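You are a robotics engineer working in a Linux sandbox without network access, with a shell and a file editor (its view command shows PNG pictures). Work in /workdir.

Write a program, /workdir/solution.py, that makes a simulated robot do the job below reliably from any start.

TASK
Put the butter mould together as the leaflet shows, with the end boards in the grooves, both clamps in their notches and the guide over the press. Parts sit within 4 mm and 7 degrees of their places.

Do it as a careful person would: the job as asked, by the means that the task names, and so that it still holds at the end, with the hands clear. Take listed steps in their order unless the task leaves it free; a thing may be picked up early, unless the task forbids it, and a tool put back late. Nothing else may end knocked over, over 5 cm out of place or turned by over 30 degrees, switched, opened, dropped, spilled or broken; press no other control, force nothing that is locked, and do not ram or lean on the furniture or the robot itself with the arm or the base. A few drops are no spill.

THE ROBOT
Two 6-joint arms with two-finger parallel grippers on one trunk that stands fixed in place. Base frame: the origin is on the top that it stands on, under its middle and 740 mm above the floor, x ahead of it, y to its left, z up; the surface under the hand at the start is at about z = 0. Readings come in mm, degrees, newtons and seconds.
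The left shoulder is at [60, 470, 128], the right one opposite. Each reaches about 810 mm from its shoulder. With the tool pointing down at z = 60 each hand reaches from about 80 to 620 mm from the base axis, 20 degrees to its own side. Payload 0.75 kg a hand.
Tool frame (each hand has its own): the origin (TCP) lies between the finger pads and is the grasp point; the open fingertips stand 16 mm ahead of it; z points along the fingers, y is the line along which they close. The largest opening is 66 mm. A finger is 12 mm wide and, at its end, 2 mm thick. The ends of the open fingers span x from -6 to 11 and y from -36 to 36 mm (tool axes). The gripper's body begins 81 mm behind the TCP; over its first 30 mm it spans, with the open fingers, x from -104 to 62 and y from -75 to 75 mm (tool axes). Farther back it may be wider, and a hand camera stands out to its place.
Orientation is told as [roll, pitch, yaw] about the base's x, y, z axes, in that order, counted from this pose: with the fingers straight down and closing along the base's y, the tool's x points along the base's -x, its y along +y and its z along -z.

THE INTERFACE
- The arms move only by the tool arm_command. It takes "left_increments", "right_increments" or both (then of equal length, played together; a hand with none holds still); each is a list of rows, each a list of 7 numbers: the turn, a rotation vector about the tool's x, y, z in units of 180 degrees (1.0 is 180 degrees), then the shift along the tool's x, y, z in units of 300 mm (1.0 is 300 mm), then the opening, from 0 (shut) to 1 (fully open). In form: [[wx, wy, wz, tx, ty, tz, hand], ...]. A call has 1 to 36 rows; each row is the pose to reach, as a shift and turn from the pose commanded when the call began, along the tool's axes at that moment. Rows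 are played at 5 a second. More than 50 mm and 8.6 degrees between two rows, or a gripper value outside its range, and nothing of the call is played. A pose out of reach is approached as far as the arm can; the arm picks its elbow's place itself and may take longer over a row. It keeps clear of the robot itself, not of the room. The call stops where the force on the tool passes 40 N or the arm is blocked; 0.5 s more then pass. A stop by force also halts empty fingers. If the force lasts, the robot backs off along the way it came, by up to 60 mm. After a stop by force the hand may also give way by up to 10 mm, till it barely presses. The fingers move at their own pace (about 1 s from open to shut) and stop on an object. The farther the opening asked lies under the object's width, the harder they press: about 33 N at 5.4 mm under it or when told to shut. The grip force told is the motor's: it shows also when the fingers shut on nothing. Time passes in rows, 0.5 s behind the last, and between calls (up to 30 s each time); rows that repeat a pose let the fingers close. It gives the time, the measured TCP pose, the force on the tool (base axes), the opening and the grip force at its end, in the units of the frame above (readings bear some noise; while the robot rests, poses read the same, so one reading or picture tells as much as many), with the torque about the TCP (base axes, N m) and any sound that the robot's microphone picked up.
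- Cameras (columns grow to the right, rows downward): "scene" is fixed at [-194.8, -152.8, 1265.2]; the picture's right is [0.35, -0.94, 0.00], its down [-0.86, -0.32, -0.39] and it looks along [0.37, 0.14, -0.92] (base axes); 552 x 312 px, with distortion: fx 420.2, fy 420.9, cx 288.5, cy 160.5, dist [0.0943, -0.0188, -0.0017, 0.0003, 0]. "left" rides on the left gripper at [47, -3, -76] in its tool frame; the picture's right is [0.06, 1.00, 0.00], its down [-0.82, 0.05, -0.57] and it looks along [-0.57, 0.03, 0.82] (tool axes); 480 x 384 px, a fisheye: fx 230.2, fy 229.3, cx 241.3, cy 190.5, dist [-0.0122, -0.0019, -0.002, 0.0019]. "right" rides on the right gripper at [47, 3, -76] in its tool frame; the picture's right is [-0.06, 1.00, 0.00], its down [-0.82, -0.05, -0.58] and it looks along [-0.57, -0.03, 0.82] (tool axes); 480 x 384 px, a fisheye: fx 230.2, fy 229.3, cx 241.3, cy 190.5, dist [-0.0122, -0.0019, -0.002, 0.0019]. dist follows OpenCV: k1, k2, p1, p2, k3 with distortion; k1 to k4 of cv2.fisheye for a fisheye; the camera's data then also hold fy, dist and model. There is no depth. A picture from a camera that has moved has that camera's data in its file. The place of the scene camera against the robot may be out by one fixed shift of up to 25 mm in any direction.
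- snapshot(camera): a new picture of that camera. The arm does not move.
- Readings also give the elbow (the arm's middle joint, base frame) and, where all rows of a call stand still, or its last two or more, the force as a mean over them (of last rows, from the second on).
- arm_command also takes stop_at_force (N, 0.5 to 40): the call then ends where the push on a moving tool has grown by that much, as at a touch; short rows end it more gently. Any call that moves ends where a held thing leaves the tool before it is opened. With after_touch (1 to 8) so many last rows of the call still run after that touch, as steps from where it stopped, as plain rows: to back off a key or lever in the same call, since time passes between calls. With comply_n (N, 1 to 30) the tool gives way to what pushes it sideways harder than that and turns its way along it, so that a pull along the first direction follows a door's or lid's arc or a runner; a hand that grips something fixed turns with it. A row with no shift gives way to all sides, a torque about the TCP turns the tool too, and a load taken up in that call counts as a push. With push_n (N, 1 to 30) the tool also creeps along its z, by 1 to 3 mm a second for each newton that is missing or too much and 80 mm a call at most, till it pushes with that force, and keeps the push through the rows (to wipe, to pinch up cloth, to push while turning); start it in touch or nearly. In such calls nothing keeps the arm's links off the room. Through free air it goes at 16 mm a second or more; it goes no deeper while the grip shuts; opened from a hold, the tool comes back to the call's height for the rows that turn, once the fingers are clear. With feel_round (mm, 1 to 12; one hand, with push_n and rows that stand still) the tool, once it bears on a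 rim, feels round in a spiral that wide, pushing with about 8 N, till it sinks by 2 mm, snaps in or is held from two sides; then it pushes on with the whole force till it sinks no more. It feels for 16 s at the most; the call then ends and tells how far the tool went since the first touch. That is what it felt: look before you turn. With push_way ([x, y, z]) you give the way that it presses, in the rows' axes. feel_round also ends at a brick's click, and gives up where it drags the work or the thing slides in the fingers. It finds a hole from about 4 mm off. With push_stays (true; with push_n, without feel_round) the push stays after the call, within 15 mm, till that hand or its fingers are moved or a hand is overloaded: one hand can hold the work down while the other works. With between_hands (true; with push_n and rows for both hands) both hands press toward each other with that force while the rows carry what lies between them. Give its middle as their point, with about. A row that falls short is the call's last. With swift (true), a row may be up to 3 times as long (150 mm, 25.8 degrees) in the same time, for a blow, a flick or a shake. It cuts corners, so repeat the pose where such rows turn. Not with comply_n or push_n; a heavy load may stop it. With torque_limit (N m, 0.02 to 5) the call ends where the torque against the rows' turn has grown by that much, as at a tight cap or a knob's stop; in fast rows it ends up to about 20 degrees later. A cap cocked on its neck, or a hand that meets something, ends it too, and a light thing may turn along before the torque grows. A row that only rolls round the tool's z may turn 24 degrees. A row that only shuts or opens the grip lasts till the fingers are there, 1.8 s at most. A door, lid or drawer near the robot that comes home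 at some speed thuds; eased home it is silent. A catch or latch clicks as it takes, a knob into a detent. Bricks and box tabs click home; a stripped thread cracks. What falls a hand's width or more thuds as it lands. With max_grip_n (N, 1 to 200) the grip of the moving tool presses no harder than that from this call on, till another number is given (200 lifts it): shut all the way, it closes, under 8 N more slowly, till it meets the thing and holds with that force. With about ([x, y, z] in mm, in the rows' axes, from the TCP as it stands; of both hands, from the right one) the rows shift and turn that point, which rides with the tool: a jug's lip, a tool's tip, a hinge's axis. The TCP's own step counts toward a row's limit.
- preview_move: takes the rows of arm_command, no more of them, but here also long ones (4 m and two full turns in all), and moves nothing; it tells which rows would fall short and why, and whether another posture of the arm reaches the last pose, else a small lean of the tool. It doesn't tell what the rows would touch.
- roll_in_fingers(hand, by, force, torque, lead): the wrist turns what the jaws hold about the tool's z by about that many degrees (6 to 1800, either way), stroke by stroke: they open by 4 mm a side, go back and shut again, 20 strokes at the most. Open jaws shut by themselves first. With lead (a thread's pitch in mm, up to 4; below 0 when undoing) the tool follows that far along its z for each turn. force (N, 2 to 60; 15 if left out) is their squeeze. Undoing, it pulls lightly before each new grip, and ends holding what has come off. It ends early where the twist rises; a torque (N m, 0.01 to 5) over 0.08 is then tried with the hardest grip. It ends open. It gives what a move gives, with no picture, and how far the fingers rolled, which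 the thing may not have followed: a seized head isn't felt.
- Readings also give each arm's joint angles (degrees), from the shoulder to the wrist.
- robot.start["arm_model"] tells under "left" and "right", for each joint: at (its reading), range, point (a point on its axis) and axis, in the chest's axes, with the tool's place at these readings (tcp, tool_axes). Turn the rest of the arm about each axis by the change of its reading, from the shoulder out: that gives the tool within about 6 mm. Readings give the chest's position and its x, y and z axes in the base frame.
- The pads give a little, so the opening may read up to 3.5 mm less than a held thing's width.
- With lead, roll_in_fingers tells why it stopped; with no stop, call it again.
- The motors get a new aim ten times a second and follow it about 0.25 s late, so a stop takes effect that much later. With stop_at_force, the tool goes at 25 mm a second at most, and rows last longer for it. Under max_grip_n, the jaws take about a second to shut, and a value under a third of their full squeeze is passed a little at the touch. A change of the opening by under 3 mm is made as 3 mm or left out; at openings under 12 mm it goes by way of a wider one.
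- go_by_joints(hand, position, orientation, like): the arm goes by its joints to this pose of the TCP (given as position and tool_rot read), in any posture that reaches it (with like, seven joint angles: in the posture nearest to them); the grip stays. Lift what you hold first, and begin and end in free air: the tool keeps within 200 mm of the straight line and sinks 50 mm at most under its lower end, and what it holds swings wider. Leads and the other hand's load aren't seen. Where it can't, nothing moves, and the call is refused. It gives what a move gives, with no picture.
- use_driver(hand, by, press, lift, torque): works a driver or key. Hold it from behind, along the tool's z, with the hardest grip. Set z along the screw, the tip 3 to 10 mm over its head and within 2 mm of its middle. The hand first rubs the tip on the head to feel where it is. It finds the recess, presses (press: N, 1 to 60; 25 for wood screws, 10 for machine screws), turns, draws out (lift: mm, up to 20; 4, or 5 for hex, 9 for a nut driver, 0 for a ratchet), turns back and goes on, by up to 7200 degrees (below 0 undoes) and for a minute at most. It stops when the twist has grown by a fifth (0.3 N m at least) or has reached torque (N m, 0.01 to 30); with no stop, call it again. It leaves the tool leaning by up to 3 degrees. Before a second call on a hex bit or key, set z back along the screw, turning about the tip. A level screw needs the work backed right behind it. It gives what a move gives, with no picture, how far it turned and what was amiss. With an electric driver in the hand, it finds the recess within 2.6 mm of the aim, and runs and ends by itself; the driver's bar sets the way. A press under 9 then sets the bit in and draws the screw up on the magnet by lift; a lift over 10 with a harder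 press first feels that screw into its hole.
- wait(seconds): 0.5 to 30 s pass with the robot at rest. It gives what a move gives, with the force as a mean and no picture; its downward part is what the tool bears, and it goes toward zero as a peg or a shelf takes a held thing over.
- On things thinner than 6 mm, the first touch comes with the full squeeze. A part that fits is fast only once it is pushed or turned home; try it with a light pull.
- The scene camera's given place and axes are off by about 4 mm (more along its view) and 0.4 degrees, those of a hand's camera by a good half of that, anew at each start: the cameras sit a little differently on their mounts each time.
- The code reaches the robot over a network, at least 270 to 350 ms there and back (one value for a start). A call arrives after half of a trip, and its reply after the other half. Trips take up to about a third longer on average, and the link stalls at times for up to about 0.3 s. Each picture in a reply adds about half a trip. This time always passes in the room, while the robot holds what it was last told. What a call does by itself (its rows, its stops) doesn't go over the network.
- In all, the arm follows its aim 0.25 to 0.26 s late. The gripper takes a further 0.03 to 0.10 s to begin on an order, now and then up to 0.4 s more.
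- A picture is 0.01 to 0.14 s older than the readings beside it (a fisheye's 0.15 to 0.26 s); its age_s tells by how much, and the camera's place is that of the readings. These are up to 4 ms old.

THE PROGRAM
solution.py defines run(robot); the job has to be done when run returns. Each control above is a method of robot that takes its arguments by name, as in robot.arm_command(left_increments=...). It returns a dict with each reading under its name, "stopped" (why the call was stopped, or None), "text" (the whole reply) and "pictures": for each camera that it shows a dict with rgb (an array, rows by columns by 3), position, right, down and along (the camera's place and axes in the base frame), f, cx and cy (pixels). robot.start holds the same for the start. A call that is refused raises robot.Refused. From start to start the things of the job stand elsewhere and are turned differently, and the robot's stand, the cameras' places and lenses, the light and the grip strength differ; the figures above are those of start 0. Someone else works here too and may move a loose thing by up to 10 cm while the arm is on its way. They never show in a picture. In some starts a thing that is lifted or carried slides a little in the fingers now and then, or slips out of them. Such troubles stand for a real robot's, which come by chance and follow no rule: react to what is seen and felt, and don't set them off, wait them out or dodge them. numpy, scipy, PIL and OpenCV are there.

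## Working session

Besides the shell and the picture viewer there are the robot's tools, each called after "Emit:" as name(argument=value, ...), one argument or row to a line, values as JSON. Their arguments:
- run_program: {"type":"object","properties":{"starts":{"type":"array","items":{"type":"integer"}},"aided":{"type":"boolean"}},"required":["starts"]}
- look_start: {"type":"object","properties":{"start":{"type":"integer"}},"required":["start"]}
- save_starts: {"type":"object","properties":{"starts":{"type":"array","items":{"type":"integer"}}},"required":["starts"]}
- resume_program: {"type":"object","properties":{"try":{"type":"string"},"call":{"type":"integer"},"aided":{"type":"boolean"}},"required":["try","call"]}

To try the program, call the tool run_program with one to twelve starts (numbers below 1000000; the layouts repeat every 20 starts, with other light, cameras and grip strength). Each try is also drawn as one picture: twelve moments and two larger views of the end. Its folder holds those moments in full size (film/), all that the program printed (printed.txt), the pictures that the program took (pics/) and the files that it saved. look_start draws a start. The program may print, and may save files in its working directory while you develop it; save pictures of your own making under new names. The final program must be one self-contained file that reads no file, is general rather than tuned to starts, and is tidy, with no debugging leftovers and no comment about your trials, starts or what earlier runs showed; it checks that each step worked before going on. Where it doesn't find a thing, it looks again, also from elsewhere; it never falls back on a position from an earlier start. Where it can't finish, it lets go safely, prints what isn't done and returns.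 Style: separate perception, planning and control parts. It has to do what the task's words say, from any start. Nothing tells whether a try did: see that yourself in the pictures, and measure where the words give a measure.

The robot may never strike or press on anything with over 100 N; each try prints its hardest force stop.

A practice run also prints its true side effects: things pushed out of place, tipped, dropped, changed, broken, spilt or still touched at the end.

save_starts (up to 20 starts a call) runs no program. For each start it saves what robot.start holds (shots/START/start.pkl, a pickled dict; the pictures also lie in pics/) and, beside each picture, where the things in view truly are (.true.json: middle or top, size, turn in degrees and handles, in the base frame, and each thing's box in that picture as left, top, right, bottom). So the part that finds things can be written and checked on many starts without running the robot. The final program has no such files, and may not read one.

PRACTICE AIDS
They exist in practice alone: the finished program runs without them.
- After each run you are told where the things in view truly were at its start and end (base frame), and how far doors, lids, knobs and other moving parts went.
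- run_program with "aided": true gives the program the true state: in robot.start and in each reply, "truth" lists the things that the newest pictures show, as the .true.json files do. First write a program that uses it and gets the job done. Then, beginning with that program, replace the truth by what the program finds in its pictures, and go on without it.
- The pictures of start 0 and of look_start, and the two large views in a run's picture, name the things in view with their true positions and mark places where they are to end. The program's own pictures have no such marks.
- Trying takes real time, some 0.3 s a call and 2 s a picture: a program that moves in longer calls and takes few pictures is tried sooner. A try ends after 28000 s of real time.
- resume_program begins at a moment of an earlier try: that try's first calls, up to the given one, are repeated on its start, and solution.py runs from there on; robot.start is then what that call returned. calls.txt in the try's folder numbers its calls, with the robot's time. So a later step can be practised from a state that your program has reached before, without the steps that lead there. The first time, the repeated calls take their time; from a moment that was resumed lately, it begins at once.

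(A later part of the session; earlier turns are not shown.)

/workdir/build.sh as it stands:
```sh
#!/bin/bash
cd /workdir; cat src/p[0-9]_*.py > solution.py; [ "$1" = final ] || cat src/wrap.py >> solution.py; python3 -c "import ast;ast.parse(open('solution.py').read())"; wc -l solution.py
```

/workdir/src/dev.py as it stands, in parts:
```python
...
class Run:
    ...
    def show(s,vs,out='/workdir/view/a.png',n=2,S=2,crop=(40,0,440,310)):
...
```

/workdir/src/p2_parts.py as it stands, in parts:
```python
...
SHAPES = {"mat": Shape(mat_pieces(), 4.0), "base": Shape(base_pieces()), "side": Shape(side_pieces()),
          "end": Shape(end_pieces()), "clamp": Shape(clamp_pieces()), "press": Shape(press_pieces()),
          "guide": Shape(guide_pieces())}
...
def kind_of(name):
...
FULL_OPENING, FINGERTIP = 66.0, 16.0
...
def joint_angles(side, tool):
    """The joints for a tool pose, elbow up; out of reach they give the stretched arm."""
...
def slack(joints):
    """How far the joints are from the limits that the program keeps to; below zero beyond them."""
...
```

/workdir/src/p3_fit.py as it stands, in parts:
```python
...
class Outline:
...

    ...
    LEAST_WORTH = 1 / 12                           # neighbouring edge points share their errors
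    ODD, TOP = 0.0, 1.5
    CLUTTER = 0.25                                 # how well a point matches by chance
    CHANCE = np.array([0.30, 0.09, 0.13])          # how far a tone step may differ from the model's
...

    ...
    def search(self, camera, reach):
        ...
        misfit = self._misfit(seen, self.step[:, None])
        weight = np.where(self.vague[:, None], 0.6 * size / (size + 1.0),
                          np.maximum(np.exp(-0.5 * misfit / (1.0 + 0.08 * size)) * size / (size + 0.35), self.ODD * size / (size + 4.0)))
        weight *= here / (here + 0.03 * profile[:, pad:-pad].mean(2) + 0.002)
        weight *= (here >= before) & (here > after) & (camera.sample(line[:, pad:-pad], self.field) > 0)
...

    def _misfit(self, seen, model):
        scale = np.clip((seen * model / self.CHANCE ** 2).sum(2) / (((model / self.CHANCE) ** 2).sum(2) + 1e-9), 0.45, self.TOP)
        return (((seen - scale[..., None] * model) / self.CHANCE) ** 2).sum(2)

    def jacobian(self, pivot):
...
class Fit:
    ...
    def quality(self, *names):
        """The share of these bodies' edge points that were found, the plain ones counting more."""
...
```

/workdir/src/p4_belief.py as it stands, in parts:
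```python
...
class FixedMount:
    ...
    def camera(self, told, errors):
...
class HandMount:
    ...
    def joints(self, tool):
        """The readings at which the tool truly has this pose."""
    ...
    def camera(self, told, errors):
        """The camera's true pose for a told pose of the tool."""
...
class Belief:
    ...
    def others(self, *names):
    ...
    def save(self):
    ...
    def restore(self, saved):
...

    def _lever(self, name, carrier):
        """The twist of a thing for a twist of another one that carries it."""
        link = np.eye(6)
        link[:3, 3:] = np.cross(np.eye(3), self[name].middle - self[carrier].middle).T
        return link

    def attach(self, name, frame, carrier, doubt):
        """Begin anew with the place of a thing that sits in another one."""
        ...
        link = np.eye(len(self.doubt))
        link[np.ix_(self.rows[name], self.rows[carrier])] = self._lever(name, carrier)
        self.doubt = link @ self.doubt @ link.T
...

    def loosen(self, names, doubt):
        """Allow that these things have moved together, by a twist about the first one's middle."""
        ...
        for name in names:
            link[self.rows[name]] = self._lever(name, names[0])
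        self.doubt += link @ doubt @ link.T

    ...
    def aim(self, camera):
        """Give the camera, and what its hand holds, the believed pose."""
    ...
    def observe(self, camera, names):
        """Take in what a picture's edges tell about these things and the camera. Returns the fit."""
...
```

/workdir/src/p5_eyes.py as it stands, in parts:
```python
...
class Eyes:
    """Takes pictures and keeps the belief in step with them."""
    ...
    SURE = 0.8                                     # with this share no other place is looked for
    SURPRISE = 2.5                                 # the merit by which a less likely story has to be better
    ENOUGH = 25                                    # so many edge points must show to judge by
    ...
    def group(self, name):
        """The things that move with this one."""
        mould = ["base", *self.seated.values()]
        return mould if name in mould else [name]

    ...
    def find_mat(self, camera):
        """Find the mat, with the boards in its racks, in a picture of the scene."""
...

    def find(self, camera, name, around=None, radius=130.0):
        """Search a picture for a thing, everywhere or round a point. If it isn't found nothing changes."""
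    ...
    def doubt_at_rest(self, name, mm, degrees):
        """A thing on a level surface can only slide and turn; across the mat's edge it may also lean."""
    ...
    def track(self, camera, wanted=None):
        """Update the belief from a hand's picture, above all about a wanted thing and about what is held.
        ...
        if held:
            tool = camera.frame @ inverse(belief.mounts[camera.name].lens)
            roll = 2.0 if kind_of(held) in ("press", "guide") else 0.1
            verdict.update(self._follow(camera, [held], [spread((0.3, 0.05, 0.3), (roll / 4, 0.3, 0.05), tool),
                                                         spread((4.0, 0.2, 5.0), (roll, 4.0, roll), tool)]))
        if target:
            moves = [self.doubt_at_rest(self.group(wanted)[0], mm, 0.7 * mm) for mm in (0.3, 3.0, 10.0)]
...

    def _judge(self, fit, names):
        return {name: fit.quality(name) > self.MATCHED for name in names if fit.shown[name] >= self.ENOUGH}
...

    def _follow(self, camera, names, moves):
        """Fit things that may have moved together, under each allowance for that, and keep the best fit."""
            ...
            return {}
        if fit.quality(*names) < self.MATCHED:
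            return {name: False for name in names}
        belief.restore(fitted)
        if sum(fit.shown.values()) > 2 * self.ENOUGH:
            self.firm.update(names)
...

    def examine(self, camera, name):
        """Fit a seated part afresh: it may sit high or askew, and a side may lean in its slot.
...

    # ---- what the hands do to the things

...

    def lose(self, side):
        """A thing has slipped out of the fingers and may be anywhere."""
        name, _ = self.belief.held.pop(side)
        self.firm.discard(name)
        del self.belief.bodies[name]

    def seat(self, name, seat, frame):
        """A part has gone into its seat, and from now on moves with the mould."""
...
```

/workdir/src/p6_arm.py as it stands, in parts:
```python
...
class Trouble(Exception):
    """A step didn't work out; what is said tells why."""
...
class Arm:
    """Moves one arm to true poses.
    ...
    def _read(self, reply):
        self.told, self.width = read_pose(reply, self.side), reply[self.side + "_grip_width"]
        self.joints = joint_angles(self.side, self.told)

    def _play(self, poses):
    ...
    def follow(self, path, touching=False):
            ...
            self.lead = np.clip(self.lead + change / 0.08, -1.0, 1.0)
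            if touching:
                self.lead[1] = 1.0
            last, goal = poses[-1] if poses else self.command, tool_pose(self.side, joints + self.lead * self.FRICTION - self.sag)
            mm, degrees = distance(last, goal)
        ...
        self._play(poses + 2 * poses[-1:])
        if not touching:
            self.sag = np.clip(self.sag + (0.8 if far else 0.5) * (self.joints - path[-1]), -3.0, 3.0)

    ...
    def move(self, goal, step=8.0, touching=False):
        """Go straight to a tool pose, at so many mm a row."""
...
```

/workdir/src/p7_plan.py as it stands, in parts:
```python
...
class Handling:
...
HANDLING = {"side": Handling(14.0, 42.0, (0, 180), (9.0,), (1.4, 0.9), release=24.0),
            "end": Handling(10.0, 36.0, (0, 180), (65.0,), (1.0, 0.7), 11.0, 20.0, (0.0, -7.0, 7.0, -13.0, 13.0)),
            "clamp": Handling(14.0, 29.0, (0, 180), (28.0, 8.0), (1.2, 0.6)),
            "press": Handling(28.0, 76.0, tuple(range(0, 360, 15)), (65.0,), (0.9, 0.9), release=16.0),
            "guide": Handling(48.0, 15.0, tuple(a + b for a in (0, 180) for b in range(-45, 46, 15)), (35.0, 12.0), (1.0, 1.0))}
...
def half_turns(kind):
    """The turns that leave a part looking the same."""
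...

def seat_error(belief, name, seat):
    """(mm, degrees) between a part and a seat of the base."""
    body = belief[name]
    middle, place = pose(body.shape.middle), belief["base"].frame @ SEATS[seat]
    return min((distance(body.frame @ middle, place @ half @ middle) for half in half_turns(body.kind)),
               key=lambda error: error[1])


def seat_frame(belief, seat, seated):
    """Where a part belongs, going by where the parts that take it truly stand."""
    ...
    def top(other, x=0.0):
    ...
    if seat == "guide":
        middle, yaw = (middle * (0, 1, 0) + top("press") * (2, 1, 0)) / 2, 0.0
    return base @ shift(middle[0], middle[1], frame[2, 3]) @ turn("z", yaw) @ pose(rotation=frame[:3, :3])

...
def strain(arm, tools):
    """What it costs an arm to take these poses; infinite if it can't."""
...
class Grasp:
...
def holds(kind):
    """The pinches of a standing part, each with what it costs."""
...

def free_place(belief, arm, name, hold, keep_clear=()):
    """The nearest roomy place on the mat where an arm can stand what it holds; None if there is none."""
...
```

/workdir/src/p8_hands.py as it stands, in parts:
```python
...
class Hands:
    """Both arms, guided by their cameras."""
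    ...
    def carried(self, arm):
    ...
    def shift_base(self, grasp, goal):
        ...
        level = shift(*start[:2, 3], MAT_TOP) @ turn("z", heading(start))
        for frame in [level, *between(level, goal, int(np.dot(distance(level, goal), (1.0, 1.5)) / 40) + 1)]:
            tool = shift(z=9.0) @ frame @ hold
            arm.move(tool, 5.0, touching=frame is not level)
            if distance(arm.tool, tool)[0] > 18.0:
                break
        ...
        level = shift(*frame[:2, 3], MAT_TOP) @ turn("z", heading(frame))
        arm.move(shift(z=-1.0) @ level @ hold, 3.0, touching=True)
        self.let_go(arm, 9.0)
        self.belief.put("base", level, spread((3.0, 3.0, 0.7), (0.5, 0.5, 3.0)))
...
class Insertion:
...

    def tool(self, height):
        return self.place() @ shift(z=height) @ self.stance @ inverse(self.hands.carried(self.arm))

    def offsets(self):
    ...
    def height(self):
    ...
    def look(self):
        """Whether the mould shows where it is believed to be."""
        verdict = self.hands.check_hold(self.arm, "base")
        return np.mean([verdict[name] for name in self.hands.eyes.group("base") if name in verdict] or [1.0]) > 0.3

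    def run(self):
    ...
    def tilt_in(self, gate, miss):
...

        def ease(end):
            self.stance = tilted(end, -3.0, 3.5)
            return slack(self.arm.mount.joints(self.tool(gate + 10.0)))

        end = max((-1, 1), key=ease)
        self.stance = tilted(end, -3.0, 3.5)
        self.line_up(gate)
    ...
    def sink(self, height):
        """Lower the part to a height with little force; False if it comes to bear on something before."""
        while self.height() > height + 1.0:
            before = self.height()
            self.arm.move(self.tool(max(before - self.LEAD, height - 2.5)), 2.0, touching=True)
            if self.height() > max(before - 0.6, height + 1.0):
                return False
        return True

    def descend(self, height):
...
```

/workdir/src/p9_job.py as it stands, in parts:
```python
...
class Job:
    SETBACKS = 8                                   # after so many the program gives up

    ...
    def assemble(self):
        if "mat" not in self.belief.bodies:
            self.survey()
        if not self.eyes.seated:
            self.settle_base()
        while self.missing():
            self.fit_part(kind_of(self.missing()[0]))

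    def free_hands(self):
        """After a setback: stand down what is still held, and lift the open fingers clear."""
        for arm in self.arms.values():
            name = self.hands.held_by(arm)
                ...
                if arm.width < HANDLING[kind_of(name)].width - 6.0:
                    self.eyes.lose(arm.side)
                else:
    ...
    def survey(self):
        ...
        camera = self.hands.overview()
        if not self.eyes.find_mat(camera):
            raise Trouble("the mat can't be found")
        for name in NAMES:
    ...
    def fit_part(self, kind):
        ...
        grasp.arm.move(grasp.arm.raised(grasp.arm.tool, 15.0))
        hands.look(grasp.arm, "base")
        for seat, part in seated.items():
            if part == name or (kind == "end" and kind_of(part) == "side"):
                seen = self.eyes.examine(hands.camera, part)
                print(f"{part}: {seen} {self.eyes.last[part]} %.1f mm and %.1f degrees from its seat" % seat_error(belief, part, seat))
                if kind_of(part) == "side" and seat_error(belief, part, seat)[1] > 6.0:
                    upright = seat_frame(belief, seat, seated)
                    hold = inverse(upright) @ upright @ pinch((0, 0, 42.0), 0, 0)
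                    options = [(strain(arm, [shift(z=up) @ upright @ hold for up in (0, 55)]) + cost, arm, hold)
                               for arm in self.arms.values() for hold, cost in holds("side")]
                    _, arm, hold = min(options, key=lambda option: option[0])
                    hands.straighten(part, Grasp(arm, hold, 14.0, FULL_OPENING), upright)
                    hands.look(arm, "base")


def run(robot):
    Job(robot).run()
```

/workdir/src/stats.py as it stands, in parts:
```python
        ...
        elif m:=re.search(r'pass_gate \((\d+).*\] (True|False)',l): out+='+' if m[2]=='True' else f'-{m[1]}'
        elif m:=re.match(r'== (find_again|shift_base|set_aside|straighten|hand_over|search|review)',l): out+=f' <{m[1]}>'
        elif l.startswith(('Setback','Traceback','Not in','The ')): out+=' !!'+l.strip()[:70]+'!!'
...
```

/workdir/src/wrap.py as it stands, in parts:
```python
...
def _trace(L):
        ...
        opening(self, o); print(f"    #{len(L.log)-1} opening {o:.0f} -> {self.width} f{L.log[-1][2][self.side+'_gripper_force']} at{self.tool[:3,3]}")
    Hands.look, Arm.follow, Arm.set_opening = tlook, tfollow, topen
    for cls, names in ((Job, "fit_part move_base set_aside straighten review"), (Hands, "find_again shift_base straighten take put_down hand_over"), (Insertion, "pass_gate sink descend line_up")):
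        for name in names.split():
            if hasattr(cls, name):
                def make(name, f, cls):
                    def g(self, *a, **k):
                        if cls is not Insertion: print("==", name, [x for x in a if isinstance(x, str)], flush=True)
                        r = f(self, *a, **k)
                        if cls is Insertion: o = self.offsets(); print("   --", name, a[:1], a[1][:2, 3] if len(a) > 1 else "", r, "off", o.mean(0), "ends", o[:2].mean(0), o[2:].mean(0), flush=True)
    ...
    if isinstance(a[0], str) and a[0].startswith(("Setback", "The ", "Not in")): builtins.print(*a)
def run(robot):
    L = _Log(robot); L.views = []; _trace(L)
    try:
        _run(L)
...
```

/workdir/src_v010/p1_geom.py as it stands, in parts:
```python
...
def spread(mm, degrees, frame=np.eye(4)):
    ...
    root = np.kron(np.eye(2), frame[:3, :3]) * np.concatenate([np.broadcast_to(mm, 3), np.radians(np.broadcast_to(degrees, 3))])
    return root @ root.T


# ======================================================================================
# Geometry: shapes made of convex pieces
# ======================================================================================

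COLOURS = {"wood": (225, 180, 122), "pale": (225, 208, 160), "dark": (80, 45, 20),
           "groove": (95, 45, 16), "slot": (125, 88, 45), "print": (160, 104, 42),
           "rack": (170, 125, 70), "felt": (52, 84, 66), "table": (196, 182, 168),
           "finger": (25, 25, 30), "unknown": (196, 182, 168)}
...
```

```bash
cd /workdir && cp -r src src_v011 && python3 - <<'EOF'
import re
def sub(f,a,b,n=1):
    s=open(f).read(); assert s.count(a)>=1,(f,a); open(f,'w').write(s.replace(a,b) if n==0 else s.replace(a,b,n))
# --- geometry: lever
sub('src/p1_geom.py','''    return root @ root.T

''','''    return root @ root.T


def lever(arm):
    """Turns a twist about a point into the same twist about a point that far from it."""
    link = np.eye(6)
    link[:3, 3:] = np.cross(np.eye(3), arm).T
    return link

''')
# --- tone model
f='src/p3_fit.py'
sub(f,'''    ODD, TOP = 0.0, 1.5
''','''    ANY_EDGE = 0.2                                 # what a strong edge of an unexpected kind still counts
''')
s=open(f).read(); s=re.sub(r'        self\.info = .*\n','',s); open(f,'w').write(s)
sub(f,'''        weight = np.where(self.vague[:, None], 0.6 * size / (size + 1.0),
                          np.maximum(np.exp(-0.5 * misfit / (1.0 + 0.08 * size)) * size / (size + 0.35), self.ODD * size / (size + 4.0)))
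''','''        alike = np.exp(-0.5 * misfit / (1.0 + 0.08 * size)) * size / (size + 0.35)
        weight = np.where(self.vague[:, None], 0.6 * size / (size + 1.0), np.maximum(alike, self.ANY_EDGE * size / (size + 4.0)))
''')
sub(f,'''    def _misfit(self, seen, model):
        scale = np.clip((seen * model / self.CHANCE ** 2).sum(2) / (((model / self.CHANCE) ** 2).sum(2) + 1e-9), 0.45, self.TOP)
''','''    def _misfit(self, seen, model):
        """How unlike the model's step a seen one is; it may be weaker or stronger."""
        scale = np.clip((seen * model / self.CHANCE ** 2).sum(2) / (((model / self.CHANCE) ** 2).sum(2) + 1e-9), 0.45, 3.0)
''')
# --- belief
f='src/p4_belief.py'
sub(f,'''    def _lever(self, name, carrier):
        """The twist of a thing for a twist of another one that carries it."""
        link = np.eye(6)
        link[:3, 3:] = np.cross(np.eye(3), self[name].middle - self[carrier].middle).T
        return link

''','')
sub(f,'self._lever(name, carrier)','lever(self[name].middle - self[carrier].middle)')
sub(f,'self._lever(name, names[0])','lever(self[name].middle - self[names[0]].middle)')
# --- eyes
f='src/p5_eyes.py'
sub(f,'''        mould = ["base", *self.seated.values()]
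''','''        if name == "mat":
            return [name] + [body.name for body in self.belief.others(name, *(held for held, _ in self.belief.held.values()))]
        mould = ["base", *self.seated.values()]
''')
sub(f,'''    def find(self, camera, name, around''','''    def follow_mat(self, camera):
        """See in a picture of the scene whether the mat has been shifted, with all that is on it."""
        self._follow(camera, self.group("mat"), [self.doubt_at_rest("mat", mm, mm / 4) for mm in (0.1, 8.0, 35.0)], 0.4)

    def find(self, camera, name, around''')
sub(f,'''            tool = camera.frame @ inverse(belief.mounts[camera.name].lens)
            roll = 2.0 if kind_of(held) in ("press", "guide") else 0.1
            verdict.update(self._follow(camera, [held], [spread((0.3, 0.05, 0.3), (roll / 4, 0.3, 0.05), tool),
                                                         spread((4.0, 0.2, 5.0), (roll, 4.0, roll), tool)]))
''','''            verdict.update(self._follow(camera, [held], self._slides(camera, held)))
''')
sub(f,'''    def _judge(self, fit, names):''','''    def _slides(self, camera, name):
        """How a held thing may have moved in the fingers: hardly, by a slide, or by a turn about their tips."""
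        tool = camera.frame @ inverse(self.belief.mounts[camera.name].lens)
        roll = 2.0 if kind_of(name) in ("press", "guide") else 0.1
        link = lever(self.belief[name].middle - apply(tool, (3.0, 0.0, FINGERTIP - 6.0)))
        return [link @ spread(mm, degrees, tool) @ link.T for mm, degrees in (
            ((0.3, 0.05, 0.3), (roll / 4, 0.3, 0.05)), ((3.5, 0.2, 5.0), (roll, 4.0, roll)), ((2.0, 0.2, 2.0), (roll, 10.0, roll)))]

    def _judge(self, fit, names):''')
sub(f,'''    def _follow(self, camera, names, moves):''','''    def _follow(self, camera, names, moves, least=MATCHED):''')
sub(f,'''        if fit.quality(*names) < self.MATCHED:
            return {name: False''','''        if fit.quality(*names) < least:
            return {name: False''')
sub(f,'''        if sum(fit.shown.values()) > 2 * self.ENOUGH:''','''        if camera.fisheye and sum(fit.shown.values()) > 2 * self.ENOUGH:''')
s=open(f).read()
a=s.index('    def examine('); b=s.index('    # ---- what the hands do')
s=s[:a]+'''    def examine(self, camera, seat):
        """Fit a seated part afresh: it may sit high or askew, and a side may lean in its slot.

        Returns the share of its edges that was found, and its place in the base's frame; None if it doesn't show.
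        """
        belief, saved, fits = self.belief, self.belief.save(), []
        name, place = self.seated[seat], self.belief["base"].frame @ SEATS[seat]
        stories = [(belief[name].frame, None), (place @ shift(z=5.0), spread((1.5, 1.5, 5.0), (1.5, 3.0, 1.0), place))]
        if kind_of(name) == "side":
            stories += [(place @ shift(z=6.0) @ turn("x", angle) @ shift(z=-4.5), spread(0.8, (3.0, 0.5, 0.5), place))
                        for angle in (-15, 0, 15)]
        for frame, doubt in stories:
            if doubt is not None:
                belief.attach(name, frame, "base", doubt)
            belief.loosen(self.group("base"), self.doubt_at_rest("base", 1.0, 0.7))
            fit = belief.observe(camera, self.group("base"))
            fits.append((fit.merit - 2 * self.SURPRISE * (doubt is not None), fit, inverse(belief["base"].frame) @ belief[name].frame))
            belief.restore(saved)
        belief.aim(camera)
        _, fit, frame = max(fits, key=lambda each: each[0])
        self.last[name] = " ".join("%.0f:%.2f" % (m, f.quality(name)) for m, f, _ in fits)
        return (fit.quality(name), frame) if fit.shown[name] >= self.ENOUGH else None

'''+s[b:]
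s=s.replace('''    def lose(self, side):
        """A thing has slipped out of the fingers and may be anywhere."""
        name, _ = self.belief.held.pop(side)
        self.firm.discard(name)
''','''    def lose(self, name):
        """A thing has slipped out of the fingers or left its seat, and may be anywhere."""
        self.belief.held = {side: held for side, held in self.belief.held.items() if held[0] != name}
        self.firm.discard(name)
''')
open(f,'w').write(s)
# --- arm
f='src/p6_arm.py'
sub(f,'''        self.joints = joint_angles(self.side, self.told)
''','''        self.joints, self.load = joint_angles(self.side, self.told), reply[self.side + "_wrist_force"][2]
''')
sub(f,'''            if touching:
                self.lead[1] = 1.0
''','')
sub(f,'''        if not touching:
            self.sag''','''        if not touching or self.tool[2, 3] < self.mount.tool(path[-1])[2, 3] - 1.0:
            self.sag''')
# --- plan
f='src/p7_plan.py'
sub(f,'''def seat_error(belief, name, seat):
    """(mm, degrees) between a part and a seat of the base."""
    body = belief[name]
    middle, place = pose(body.shape.middle), belief["base"].frame @ SEATS[seat]
    return min((distance(body.frame @ middle, place @ half @ middle) for half in half_turns(body.kind)),
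               key=lambda error: error[1])
''','''def sits_right(seat, frame):
    """Whether a part with this place in the base's frame is in its seat."""
    middle = pose(SHAPES[kind_of(seat)].middle)
    errors = [distance(frame @ middle, SEATS[seat] @ half @ middle) for half in half_turns(kind_of(seat))]
    return any(mm < 3.7 and degrees < 6.0 for mm, degrees in errors)
''')
sub(f,'''        middle, yaw = (middle * (0, 1, 0) + top("press") * (2, 1, 0)) / 2, 0.0
''','''        knob = top("press")
        middle, yaw = np.clip(middle * (0, 1, 0), knob - 0.9, knob + 0.9), 0.0
''')
EOF
grep -n "sink\|LEAD" src/p8_hands.py; sed -n 1,60p runs/011_start59/printed.txt | cut -c1-200
```

```text
237:    LEAD = 5.0                                     # so far the arm aims below the part at a gate
295:            passed = self.sink(gate - 5.0)
313:        if not self.sink(gate - 5.0):
333:    def sink(self, height):
337:            self.arm.move(self.tool(max(before - self.LEAD, height - 2.5)), 2.0, touching=True)
350:        return self.sink(height + 1.0)
    #1 l n23 at[318.8 451.5 238.7] miss[-1.2  1.5  0.7][-1.  -0.5 -0.1] F[ 5.2 -0.4  4.3] w65.9
    #2 r n13 at[ 321.4 -450.4  239.9] miss[ 1.4 -0.4  1.9][ 0.5 -0.5 -0.1] F[7.7 0.9 3.3] w65.9
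    #4 r n19 at[214.7 -41.  204.9] miss[-2.6 -1.1 -7.8][-1.5 -0.4  0.2] F[-2.7 -8.3 -3.6] w65.9
  #5 v0 t21 r 1.1s d[ 2.1 -4.5 -3.6]   |base <12:0.96 10:0.96> [-0.8  0.5  0.2] 5.2/5
    #6 r n19 at[ 320.1 -449.8  243.1] miss[0.1 0.2 5.1][ 0.9 -1.4 -0.1] F[7.2 1.7 3.4] w65.9
    #7 l n20 at[211.1  34.8 206.7] miss[-5.1 -1.2 -6.1][ 1.3 -0.8  0. ] F[-2.9  8.7 -2.5] w65.9
  #8 v1 t32 l 0.9s d[ 3.3 -8.9  3.9]   |base <13:0.96 12:0.96> [-0.4  0.3 -0.2] 5.3/5
== move_base []
    #9 l n16 at[173.6 -64.1  95.3] miss[ 1.  -1.9  0.3][-0.1 -0.2  0.2] F[ 0.7 -1.5  3.4] w65.9
  #10 v2 t39 l 0.5s d[-0.6 -1.1  0.7]   |base <18:0.96 16:0.96> [-0.4 -0.  -0. ] 5.3/5
== shift_base []
== take ['base']
    #11 l n3 at[172.9 -61.5  71.3] miss[-0.1  0.5 -1.8][ 0.1  0.  -0. ] F[ 1.4 -4.   3.1] w29.9
  #12 v3 t42 l 0.4s d[-0.5 -0.3  0. ]   |base <20:0.95 18:0.95> [-0.3 -0.1 -0. ] 5.3/5
    #13 l n6 at[172.5 -62.7  41.5] miss[-0.6 -0.6  0.9][-0.2  0.1 -0.1] F[ 1.6 -2.   3.7] w29.9
    #14 opening 0 -> 18.0 f33.5 at[173.6 -62.5  41. ]
    #15 l n6 at[176.7 -59.2  47.4] miss[ 0.6  3.  -6.6][ 0.7 -0.1  0. ] F[-3.3 14.4 -5.6] w18.0
    #16 l n11T at[176.1 -60.3  50.2] miss[-9.7  0.4 -3.8][0.8 0.8 3.4] F[-6.   9.  -3.1] w19.1
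    #17 l n14T at[177.2 -62.2  53.1] miss[-19.4  -4.6  -0.9][0.4 1.1 3.3] F[-9.7 11.3 -4.2] w22.0
    #18 l n4T at[173.9 -63.4  45.2] miss[-2.6 -1.4  1.2][-0.   0.5  2.5] F[-1.  -4.3  2.6] w20.9
    #20 opening 30 -> 29.2 f0.0 at[173.2 -63.6  46.7]
    #21 l n7 at[172.5 -63.9  96.7] miss[-0.7 -0.3  2. ][-0.1  0.2 -0.2] F[-0.1 -2.2 -4.3] w29.2
    #22 l n31 at[319.9 450.9 242.8] miss[-0.1  0.9  4.8][-1.4 -1.1  0.1] F[ 5.2 -0.1  3.1] w65.9
    #23 r n19 at[231.9 -47.7 204.6] miss[-1.9  1.2 -9. ][-1.4 -0.3  0.3] F[-3.1 -9.4 -4.6] w65.9
  #24 v4 t77 r 0.9s d[-0.5 -0.1  0. ]   |base <-37:0.22 -38:0.20 2:0.95> [-0.6  0.7  0.3] 5.2/5
== move_base []
    #25 r n19 at[ 319.3 -451.1  243.2] miss[-0.7 -1.1  5.2][ 1.4 -1.  -0.5] F[6.7 1.7 2.6] w65.9
    #26 l n30 at[161.3 -61.6  92. ] miss[-5.8 -1.3 -3.6][ 0.8 -1.3 -0.2] F[ 0.4 -2.2  3. ] w65.9
  #27 v5 t91 l 0.4s d[0.  0.1 0.1]   |base <18:0.96 17:0.96> [-0.   0.5  0.2] 5.3/5
== shift_base []
== take ['base']
    #28 l n3 at[168.9 -59.8  73.6] miss[1.2 0.8 0.2][ 0.1 -0.   0.1] F[-0.1 -1.5  3.2] w29.9
  #29 v6 t94 l 0.5s d[-0.2  0.2  0. ]   |base <21:0.96 18:0.96> [-0.   0.6  0.1] 5.4/5
    #30 l n6 at[168.7 -60.4  40.6] miss[ 1.2  0.2 -0.2][0.1 0.1 0.3] F[ 1.  -1.7  2.6] w29.9
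    #31 opening 0 -> 18.0 f33.3 at[168.1 -60.4  38.9]
    #32 l n6 at[169.4 -59.7  46.3] miss[-1.3  1.5 -6.5][ 0.4 -0.   0.1] F[-3.7 15.1 -5.6] w18.0
    #33 l n11T at[179.5 -58.8  50.6] miss[-1.1  0.5 -2.1][ 0.4  0.2 -0.3] F[-2.2  9.6 -5.3] w18.0
    #34 l n10T at[190.1 -55.5  46.5] miss[-1.5  0.2 -6.2][ 0.6  0.3 -0.3] F[ 2.1 -6.7 -3. ] w18.0
    #35 l n10T at[200.9 -50.8  44.2] miss[-3.2 -0.1 -8.5][1.  0.3 0.5] F[  1.7 -10.5  -3.4] w18.0
    #36 l n2T at[200.7 -50.9  42.5] miss[ 0.  -0.6 -0.3][0.6 0.1 0.1] F[  3.6 -11.4   6.5] w18.0
    #38 opening 27 -> 27.0 f0.1 at[200.8 -51.3  44.4]
    #39 l n7 at[200.7 -51.7  94.5] miss[-0.1 -0.4  2.1][-0.1  0.  -0. ] F[ 0.8 -1.5 -4.7] w27.0
    #40 l n31 at[317.6 448.6 241.3] miss[-2.4 -1.4  3.3][-1.5 -1.  -0.5] F[ 6.6 -0.7  4. ] w65.9
    #41 r n19 at[263.4 -46.1 206.7] miss[-3.9  2.6 -6.9][-1.6 -0.5  0.5] F[ -4.1 -10.   -4.4] w65.9
  #42 v7 t131 r 0.6s d[-0.1  0.3  0.4]   |base <11:0.93 9:0.93> [-0.6  0.8  0.3] 0.3/0
== fit_part ['side']
    #43 r n19 at[ 317.9 -450.8  240.8] miss[-2.1 -0.8  2.8][ 1.2 -0.9 -0.5] F[6.4 1.6 3.6] w65.9
    #44 l n17 at[294.1 157.5 134.9] miss[ 0.4 -1.9 -0.5][ 0.5 -0.7 -0.2] F[ 1.  -0.6  4.2] w65.9
  #45 v8 t142 l 0.5s d[-2.4  0.7 -0.5]   |side 1 <4:0.82 2:0.82> [-0.1  0.4  0. ] 0.2/0
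== take ['side 1']
    #46 l n3 at[295.3 159.5 113.9] miss[ 0.9 -0.6  0.6][ 0.1 -0.2 -0.1] F[ 0.6 -1.2  4.3] w54.0
  #47 v9 t145 l 0.4s d[ 0.1 -0.1  0.1]   |side 1 <6:0.85 4:0.85> [ 0.   0.3 -0.1] 0.1/0
    #48 l n8 at[294.5 159.3  68.5] miss[-0.  -0.7 -0.4][-0.1  0.4  0.1] F[ 0.9 -1.1  4. ] w54.0
    #49 opening 0 -> 13.3 f32.9 at[294.9 159.8  68.4]
    #50 l n6 at[294.  162.   99.8] miss[-0.9  2.2 -0.5][ 0.1 -0.1  0.3] F[ 0.7 -0.3 -7. ] w13.3
  #51 v10 t154 l 0.5s d[ 0.2 -0.1 -0. ]   |side 1 <-1:0.75 -3:0.75> [ 0.4  0.1 -0.3] 0.4/1 hold [-0.3 -0.1 57.1] [   0.2    0.5 -179.9]
    #53 l n38 at[294.   -7.2 115.4] miss[-2.2 -1.2 -3.1][ 0.7 -0.1 -0.2] F[ 5.2 -9.   0.3] w13.3
  #54 v11 t164 l 0.5s d[-0.2 -0.1  0.1]   |base <17:0.96 15:0.96> [-0.2  0.3  0. ] 0.3/0 |side 1 <3:0.86 1:0.86> [-0.3 -0.5  0.3] 0.7/1 hold [-0.3 -0.1 57.2] [   0.3    0.5 -179.9]
    #55 l n6 at[296.7  -5.3 107. ] miss[ 0.3  0.2 -1.8][ 0.2  0.2 -0.3] F[  7.3 -15.6   0.1] w13.3
  #56 v12 t168 l 0.5s d[0.1 0.1 0. ]   |base <16:0.95 14:0.95> [-0.3  0.3 -0.1] 0.2/0 |side 1 <5:0.87 2:0.87> [-0.5  0.2 -0. ] 3.3/3 hold [-0.3 -0.1 57.1] [   0.4    0.5 -179.9]
```

```bash
cd /workdir && python3 - <<'EOF'
def sub(f,a,b):
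    s=open(f).read(); assert s.count(a)==1,(f,a,s.count(a)); open(f,'w').write(s.replace(a,b))
f='src/p8_hands.py'
sub(f,'''        for frame in [level, *between(level, goal, int(np.dot(distance(level, goal), (1.0, 1.5)) / 40) + 1)]:
            tool = shift(z=9.0) @ frame @ hold
            arm.move(tool, 5.0, touching=frame is not level)
''','''        for frame in [level, level, *between(level, goal, int(np.dot(distance(level, goal), (1.0, 1.5)) / 40) + 1)]:
            tool = shift(z=14.0) @ frame @ hold
            arm.move(tool, 5.0, touching=frame is not level)
''')
sub(f,'''        arm.move(shift(z=-1.0) @ level @ hold, 3.0, touching=True)
''','''        arm.move(shift(z=-3.0) @ level @ hold, 3.0, touching=True)
''')
sub(f,'''    LEAD = 5.0                                     # so far the arm aims below the part at a gate
''','''    LEADS = (4.0, 6.0, 8.0)                        # so far the arm aims below the part at a gate
    BEARING = 6.5                                  # N, read when the part bears on something
''')
sub(f,'''        while self.height() > height + 1.0:
            before = self.height()
            self.arm.move(self.tool(max(before - self.LEAD, height - 2.5)), 2.0, touching=True)
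            if self.height() > max(before - 0.6, height + 1.0):
                return False
        return True
''','''        for lead in self.LEADS:
            before = np.inf
            while height + 1.0 < self.height() < before - 0.6:
                before = self.height()
                self.arm.move(self.tool(max(before - lead, height + 1.5 - lead)), 2.0, touching=True)
            if self.height() <= height + 1.0 or self.arm.load > self.BEARING:
                break
        return self.height() <= height + 1.0
''')
sub(f,'''        def ease(end):
            self.stance = tilted(end, -3.0, 3.5)
            return slack(self.arm.mount.joints(self.tool(gate + 10.0)))

        end = max((-1, 1), key=ease)
''','''        end = max((-1, 1), key=lambda end: slack(self.arm.mount.joints(self.tool(gate + 10.0, tilted(end, -3.0, 3.5)))))
''')
sub(f,'''    def tool(self, height):
        return self.place() @ shift(z=height) @ self.stance @ inverse(self.hands.carried(self.arm))
''','''    def tool(self, height, stance=None):
        stance = self.stance if stance is None else stance
        return self.place() @ shift(z=height) @ stance @ inverse(self.hands.carried(self.arm))
''')
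f='src/p7_plan.py'
sub(f,'''def free_place(''','''def plan_straightening(arms, upright):
    """The easiest pinch of a side that should stand in this frame."""
    options = [(cost + strain(arm, [shift(z=up) @ upright @ hold for up in (0, 55)]), arm, hold)
               for arm, (hold, cost) in itertools.product(arms, holds("side"))]
    _, arm, hold = min(options, key=lambda option: option[0])
    return Grasp(arm, hold, HANDLING["side"].width, FULL_OPENING)


def free_place(''')
f='src/p9_job.py'
s=open(f).read()
a=s.index('        hands.look(grasp.arm, "base")\n        for seat, part in seated.items():'); b=s.index('\n\ndef run(robot)')
s=s[:a]+'''        hands.look(grasp.arm, "base")
        self.review([seat] + [other for other in seated if kind == "end" and kind_of(other) == "side"])

    def review(self, seats):
        """See that the parts sit right in these seats; put right the first one that doesn't."""
        hands, faults = self.hands, {seat: [] for seat in seats}
        for swing in (None, 0.0, 50.0, -50.0):
            if swing is not None and hands.inspect(apply(self.belief["base"].frame, (0, 0, 70)), 200.0, "base", swing) is None:
                continue
            for seat in list(faults):
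                sighting = self.eyes.examine(hands.camera, seat)
                if sighting and sighting[0] > Eyes.PRESENT and sits_right(seat, sighting[1]):
                    del faults[seat]
                elif sighting:
                    faults[seat].append(sighting)
            if not faults:
                return
        for seat in SEATS:
            if len(faults.get(seat, ())) >= 2:
                self.put_right(seat, *max(faults[seat], key=lambda sighting: sighting[0]))
                raise Trouble(f"the part in the seat {seat} didn't sit right")

    def put_right(self, seat, share, frame):
        """Stand up a leaning side; otherwise take off what came after the part, so that it is fitted anew."""
        belief, seated = self.belief, self.eyes.seated
        name = seated[seat]
        if share > Eyes.PRESENT:
            belief.attach(name, belief["base"].frame @ frame, "base", spread(1.0, 1.0))
            if kind_of(seat) == "side" and np.abs(frame[:3, 3] - SEATS[seat][:3, 3]).max() < 4.0 and len(seated) <= 2:
                upright = seat_frame(belief, seat, seated)
                self.hands.straighten(name, plan_straightening(self.arms.values(), upright), upright)
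                return
        while seat in seated:
            _, part = seated.popitem()
            if part != name:
                self.set_aside(part)
        if share <= Eyes.PRESENT:
            self.eyes.lose(name)
'''+s[b:]
s=s.replace('''        if "mat" not in self.belief.bodies:
            self.survey()
        if not self.eyes.seated:
            self.settle_base()
        while self.missing():
            self.fit_part(kind_of(self.missing()[0]))
''','''        self.survey()
        if self.eyes.seated:
            self.review(self.eyes.seated, True)
        else:
            self.settle_base()
        while self.missing():
            self.fit_part(kind_of(self.missing()[0]))
        self.review(SEATS, True)
''').replace('''        if not self.eyes.find_mat(camera):
''','''        if "mat" in self.belief.bodies:
            self.eyes.follow_mat(camera)
        elif not self.eyes.find_mat(camera):
''').replace('self.eyes.lose(arm.side)','self.eyes.lose(name)').replace('SETBACKS = 8  ','SETBACKS = 12 ')
s=s.replace('def review(self, seats):','def review(self, seats, afresh=False):').replace('''        for swing in (None, 0.0, 50.0, -50.0):
''','''        for swing in (None, 0.0, 50.0, -50.0)[afresh:]:
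''')
open(f,'w').write(s)
sub('src/p5_eyes.py','''    SURPRISE = 2.5 ''','''    PRESENT = 0.4                                  # with less a part isn't in its seat
    SURPRISE = 2.5 ''')
sub('src/wrap.py','''    Hands.look, Arm.follow, Arm.set_opening = tlook, tfollow, topen
''','''    Hands.look, Arm.follow, Arm.set_opening = tlook, tfollow, topen
    examine = Eyes.examine
    def texamine(self, camera, seat):
        r = examine(self, camera, seat); n = self.seated[seat]; mid = pose(SHAPES[kind_of(seat)].middle)
        e = min((distance(r[1] @ mid, SEATS[seat] @ h @ mid) for h in half_turns(kind_of(seat))), key=lambda e: e[1]) if r else (0, 0)
        print(f"{n}: {r and r[0] > Eyes.PRESENT} {self.last[n]} %.1f mm and %.1f degrees" % e); return r
    Eyes.examine = texamine
''')
EOF
sed -i 's/"fit_part move_base set_aside straighten review"/"fit_part move_base set_aside put_right"/' src/wrap.py; sed -i 's/|search|review)/|search|put_right)/' src/stats.py; ./build.sh; ls runs | tail -5
```

```text
2186 solution.py
010_start39
011_start41
011_start43
011_start55
011_start59
```

```bash
cd /workdir && python3 - <<'EOF'
def sub(f,a,b):
    s=open(f).read(); assert s.count(a)==1,(f,a,s.count(a)); open(f,'w').write(s.replace(a,b))
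f='src/p8_hands.py'
sub(f,'''        verdict = self.hands.check_hold(self.arm, "base")
        return np.mean([verdict[name] for name in self.hands.eyes.group("base") if name in verdict] or [1.0]) > 0.3
''','''        return self.hands.eyes.shows_mould(self.hands.check_hold(self.arm, "base"))
''')
sub('src/p5_eyes.py','''    def _slides(self, camera, name):''','''    def shows_mould(self, verdict):
        """Whether what track() has told agrees with the believed place of the mould."""
        return np.mean([verdict[name] for name in self.group("base") if name in verdict] or [1.0]) > 0.3

    def _slides(self, camera, name):''')
f='src/p9_job.py'
sub(f,'''        hands.look(grasp.arm, "base")
        self.review([seat] + [other for other in seated if kind == "end" and kind_of(other) == "side"])
''','''        self.review([seat] + [other for other in seated if kind == "end" and kind_of(other) == "side"], grasp.arm)
''')
sub(f,'''    def review(self, seats, afresh=False):
        """See that the parts sit right in these seats; put right the first one that doesn't."""
        hands, faults = self.hands, {seat: [] for seat in seats}
        for swing in (None, 0.0, 50.0, -50.0)[afresh:]:
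            if swing is not None and hands.inspect(apply(self.belief["base"].frame, (0, 0, 70)), 200.0, "base", swing) is None:
                continue
            for seat in list(faults):
''','''    def views_of_mould(self, arm=None):
        """Pictures that show the mould: from where an arm is, then from several sides."""
        hands = self.hands
        if arm and self.eyes.shows_mould(hands.look(arm, "base")):
            yield hands.camera
        for swing in (0.0, 50.0, -50.0):
            verdict = hands.inspect(apply(self.belief["base"].frame, (0, 0, 70)), 200.0, "base", swing)
            if verdict is not None and self.eyes.shows_mould(verdict):
                yield hands.camera
            elif verdict is not None:
                hands.find_again("base")

    def review(self, seats, arm=None):
        """See that the parts sit right in these seats; put right the first one that doesn't."""
        faults = {seat: [] for seat in seats}
        for camera in self.views_of_mould(arm):
            for seat in list(faults):
''')
sub(f,'self.eyes.examine(hands.camera, seat)','self.eyes.examine(camera, seat)')
sub(f,'self.review(self.eyes.seated, True)','self.review(self.eyes.seated)')
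sub(f,'self.review(SEATS, True)','self.review(SEATS)')
EOF
./build.sh
```

```text
2198 solution.py
```

Emit:
run_program(
  starts=[60,62,65,66,67,68],
  aided=true,
)

```text
start 60: the program ran to its end; ended at 689 s after 306 calls; force stops 0; side effects: none; picture: runs/012_start60/film.png
truly, at the start (base frame, mm): butter mould base middle [219.0, -3.0, 22.0], turned -10.0 degrees; long mould side middle [264.0, 174.0, 48.0], turned -180.0 degrees; mould end board middle [221.0, -162.0, 44.0], turned -90.0 degrees; mould clamp middle [263.0, -311.0, 19.0], turned -115.0 degrees; long mould side middle [263.0, 249.0, 48.0], turned 0.0 degrees; mould end board middle [221.0, -227.0, 44.0], turned -90.0 degrees; mould clamp middle [362.0, -294.0, 25.0], turned 21.0 degrees; butter press middle [400.0, 242.0, 61.0], turned -89.0 degrees; press guide middle [433.0, 92.0, 25.0], turned 180.0 degrees; butter mould board middle [320.0, 9.0, 12.0], turned -90.0 degrees; butter mould leaflet middle [650.0, -80.0, 133.0], turned -94.0 degrees
truly, at the end (base frame, mm): butter mould base middle [245.0, -2.0, 22.0], turned 0.0 degrees; long mould side middle [245.0, 40.0, 62.0], turned 180.0 degrees; mould end board middle [185.0, -1.0, 66.0], turned 0.0 degrees; mould clamp middle [167.0, -2.0, 89.0], turned 0.0 degrees; long mould side middle [244.0, -44.0, 62.0], turned -1.0 degrees; mould end board middle [305.0, -1.0, 67.0], turned 180.0 degrees; mould clamp middle [321.0, -2.0, 91.0], turned 180.0 degrees; butter press middle [244.0, -1.0, 84.0], turned 0.0 degrees; press guide middle [244.0, -1.0, 101.0], turned 180.0 degrees
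The mould is put together.

start 62: the program ran to its end; ended at 765 s after 335 calls; force stops 0; side effects: none; picture: runs/012_start62/film.png
truly, at the start (base frame, mm): butter mould base middle [218.0, 3.0, 23.0], turned 35.0 degrees; long mould side middle [268.0, 161.0, 48.0], turned 174.0 degrees; mould end board middle [189.0, -167.0, 44.0], turned -96.0 degrees; mould clamp middle [289.0, -314.0, 19.0], turned 112.0 degrees; long mould side middle [275.0, 236.0, 48.0], turned -6.0 degrees; mould end board middle [183.0, -232.0, 44.0], turned -96.0 degrees; mould clamp middle [387.0, -306.0, 25.0], turned -13.0 degrees; butter press middle [416.0, 147.0, 61.0], turned 91.0 degrees; press guide middle [409.0, -15.0, 25.0], turned 167.0 degrees; butter mould board middle [306.0, -8.0, 12.0], turned -96.0 degrees; butter mould leaflet middle [648.0, -110.0, 133.0], turned -85.0 degrees
truly, at the end (base frame, mm): butter mould base middle [236.0, 3.0, 23.0], turned 34.0 degrees; long mould side middle [213.0, 38.0, 63.0], turned -146.0 degrees; mould end board middle [187.0, -31.0, 68.0], turned 34.0 degrees; mould clamp middle [173.0, -40.0, 91.0], turned -147.0 degrees; long mould side middle [260.0, -33.0, 63.0], turned 34.0 degrees; mould end board middle [287.0, 35.0, 68.0], turned -146.0 degrees; mould clamp middle [301.0, 46.0, 91.0], turned -147.0 degrees; butter press middle [237.0, 2.0, 85.0], turned 33.0 degrees; press guide middle [236.0, 2.0, 102.0], turned -146.0 degrees
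The mould is put together.

start 65: the program ran to its end; ended at 680 s after 311 calls; force stops 0; side effects: none; picture: runs/012_start65/film.png
truly, at the start (base frame, mm): butter mould base middle [198.0, -66.0, 22.0], turned 164.0 degrees; long mould side middle [262.0, 135.0, 48.0], turned -178.0 degrees; mould end board middle [230.0, -201.0, 44.0], turned -88.0 degrees; mould clamp middle [317.0, -327.0, 25.0], turned 175.0 degrees; long mould side middle [260.0, 210.0, 48.0], turned 2.0 degrees; mould end board middle [232.0, -266.0, 44.0], turned -88.0 degrees; mould clamp middle [397.0, -247.0, 30.0], turned 141.0 degrees; butter press middle [427.0, 161.0, 61.0], turned -84.0 degrees; press guide middle [417.0, 24.0, 25.0], turned -162.0 degrees; butter mould board middle [323.0, -28.0, 12.0], turned -88.0 degrees; butter mould leaflet middle [665.0, -30.0, 133.0], turned -103.0 degrees
truly, at the end (base frame, mm): butter mould base middle [261.0, -49.0, 23.0], turned 154.0 degrees; long mould side middle [279.0, -11.0, 63.0], turned 154.0 degrees; mould end board middle [315.0, -74.0, 68.0], turned -26.0 degrees; mould clamp middle [330.0, -83.0, 91.0], turned 155.0 degrees; long mould side middle [242.0, -87.0, 63.0], turned -26.0 degrees; mould end board middle [206.0, -22.0, 68.0], turned 155.0 degrees; mould clamp middle [192.0, -15.0, 96.0], turned 155.0 degrees; butter press middle [260.0, -48.0, 85.0], turned -25.0 degrees; press guide middle [261.0, -49.0, 102.0], turned 154.0 degrees
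The mould is put together.

start 66: the program ran to its end; ended at 902 s after 406 calls; force stops 0; side effects: none; picture: runs/012_start66/film.png
truly, at the start (base frame, mm): butter mould base middle [199.0, -48.0, 21.0], turned -176.0 degrees; long mould side middle [290.0, 160.0, 48.0], turned 180.0 degrees; mould end board middle [245.0, -175.0, 44.0], turned -90.0 degrees; mould clamp middle [253.0, -333.0, 19.0], turned 45.0 degrees; long mould side middle [290.0, 235.0, 48.0], turned 0.0 degrees; mould end board middle [245.0, -240.0, 44.0], turned -90.0 degrees; mould clamp middle [399.0, -265.0, 25.0], turned 120.0 degrees; butter press middle [330.0, 328.0, 50.0], turned 19.0 degrees; press guide middle [406.0, -62.0, 25.0], turned -140.0 degrees; butter mould board middle [345.0, -5.0, 12.0], turned -90.0 degrees; butter mould leaflet middle [657.0, 91.0, 133.0], turned -83.0 degrees
truly, at the end (base frame, mm): butter mould base middle [261.0, -7.0, 23.0], turned 105.0 degrees; long mould side middle [301.0, 4.0, 63.0], turned 105.0 degrees; mould end board middle [276.0, -65.0, 68.0], turned -75.0 degrees; mould clamp middle [240.0, 68.0, 91.0], turned -75.0 degrees; long mould side middle [220.0, -17.0, 63.0], turned -75.0 degrees; mould end board middle [245.0, 53.0, 68.0], turned 105.0 degrees; mould clamp middle [280.0, -81.0, 91.0], turned 105.0 degrees; butter press middle [260.0, -5.0, 85.0], turned -75.0 degrees; press guide middle [261.0, -5.0, 102.0], turned 105.0 degrees
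Setback: the press sticks above its seat
The mould is put together.

start 67: the program ran to its end; ended at 699 s after 300 calls; force stops 0; side effects: none; picture: runs/012_start67/film.png
truly, at the start (base frame, mm): butter mould base middle [198.0, 8.0, 23.0], turned -121.0 degrees; long mould side middle [290.0, 160.0, 48.0], turned 180.0 degrees; mould end board middle [245.0, -175.0, 44.0], turned -90.0 degrees; mould clamp middle [358.0, -307.0, 25.0], turned -27.0 degrees; long mould side middle [290.0, 235.0, 48.0], turned 0.0 degrees; mould end board middle [245.0, -240.0, 44.0], turned -90.0 degrees; mould clamp middle [487.0, -194.0, 30.0], turned 168.0 degrees; butter press middle [347.0, 320.0, 50.0], turned -3.0 degrees; press guide middle [431.0, -50.0, 25.0], turned 156.0 degrees; butter mould board middle [345.0, -5.0, 12.0], turned -90.0 degrees; butter mould leaflet middle [640.0, -1.0, 133.0], turned -91.0 degrees
truly, at the end (base frame, mm): butter mould base middle [239.0, -16.0, 23.0], turned -92.0 degrees; long mould side middle [282.0, -18.0, 63.0], turned 88.0 degrees; mould end board middle [236.0, -77.0, 68.0], turned -92.0 degrees; mould clamp middle [241.0, 61.0, 91.0], turned 88.0 degrees; long mould side middle [196.0, -15.0, 63.0], turned -92.0 degrees; mould end board middle [240.0, 44.0, 68.0], turned 88.0 degrees; mould clamp middle [237.0, -94.0, 91.0], turned 88.0 degrees; butter press middle [239.0, -17.0, 85.0], turned -91.0 degrees; press guide middle [239.0, -17.0, 102.0], turned 88.0 degrees
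The mould is put together.

start 68: the program ran to its end; ended at 654 s after 295 calls; force stops 0; side effects: none; picture: runs/012_start68/film.png
truly, at the start (base frame, mm): butter mould base middle [239.0, 3.0, 22.0], turned 9.0 degrees; long mould side middle [281.0, 161.0, 48.0], turned -178.0 degrees; mould end board middle [248.0, -175.0, 44.0], turned -88.0 degrees; mould clamp middle [393.0, -308.0, 25.0], turned -176.0 degrees; long mould side middle [278.0, 236.0, 48.0], turned 2.0 degrees; mould end board middle [251.0, -240.0, 44.0], turned -88.0 degrees; mould clamp middle [225.0, -327.0, 25.0], turned 154.0 degrees; butter press middle [258.0, 322.0, 56.0], turned 77.0 degrees; press guide middle [440.0, -19.0, 25.0], turned 149.0 degrees; butter mould board middle [342.0, -1.0, 12.0], turned -88.0 degrees; butter mould leaflet middle [651.0, 65.0, 133.0], turned -93.0 degrees
truly, at the end (base frame, mm): butter mould base middle [263.0, 24.0, 22.0], turned -1.0 degrees; long mould side middle [264.0, 66.0, 62.0], turned 179.0 degrees; mould end board middle [202.0, 25.0, 66.0], turned -1.0 degrees; mould clamp middle [339.0, 22.0, 91.0], turned 179.0 degrees; long mould side middle [262.0, -19.0, 62.0], turned -1.0 degrees; mould end board middle [323.0, 22.0, 67.0], turned -1.0 degrees; mould clamp middle [185.0, 25.0, 89.0], turned -1.0 degrees; butter press middle [263.0, 24.0, 84.0], turned 177.0 degrees; press guide middle [264.0, 24.0, 101.0], turned 179.0 degrees
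The mould is put together.
```

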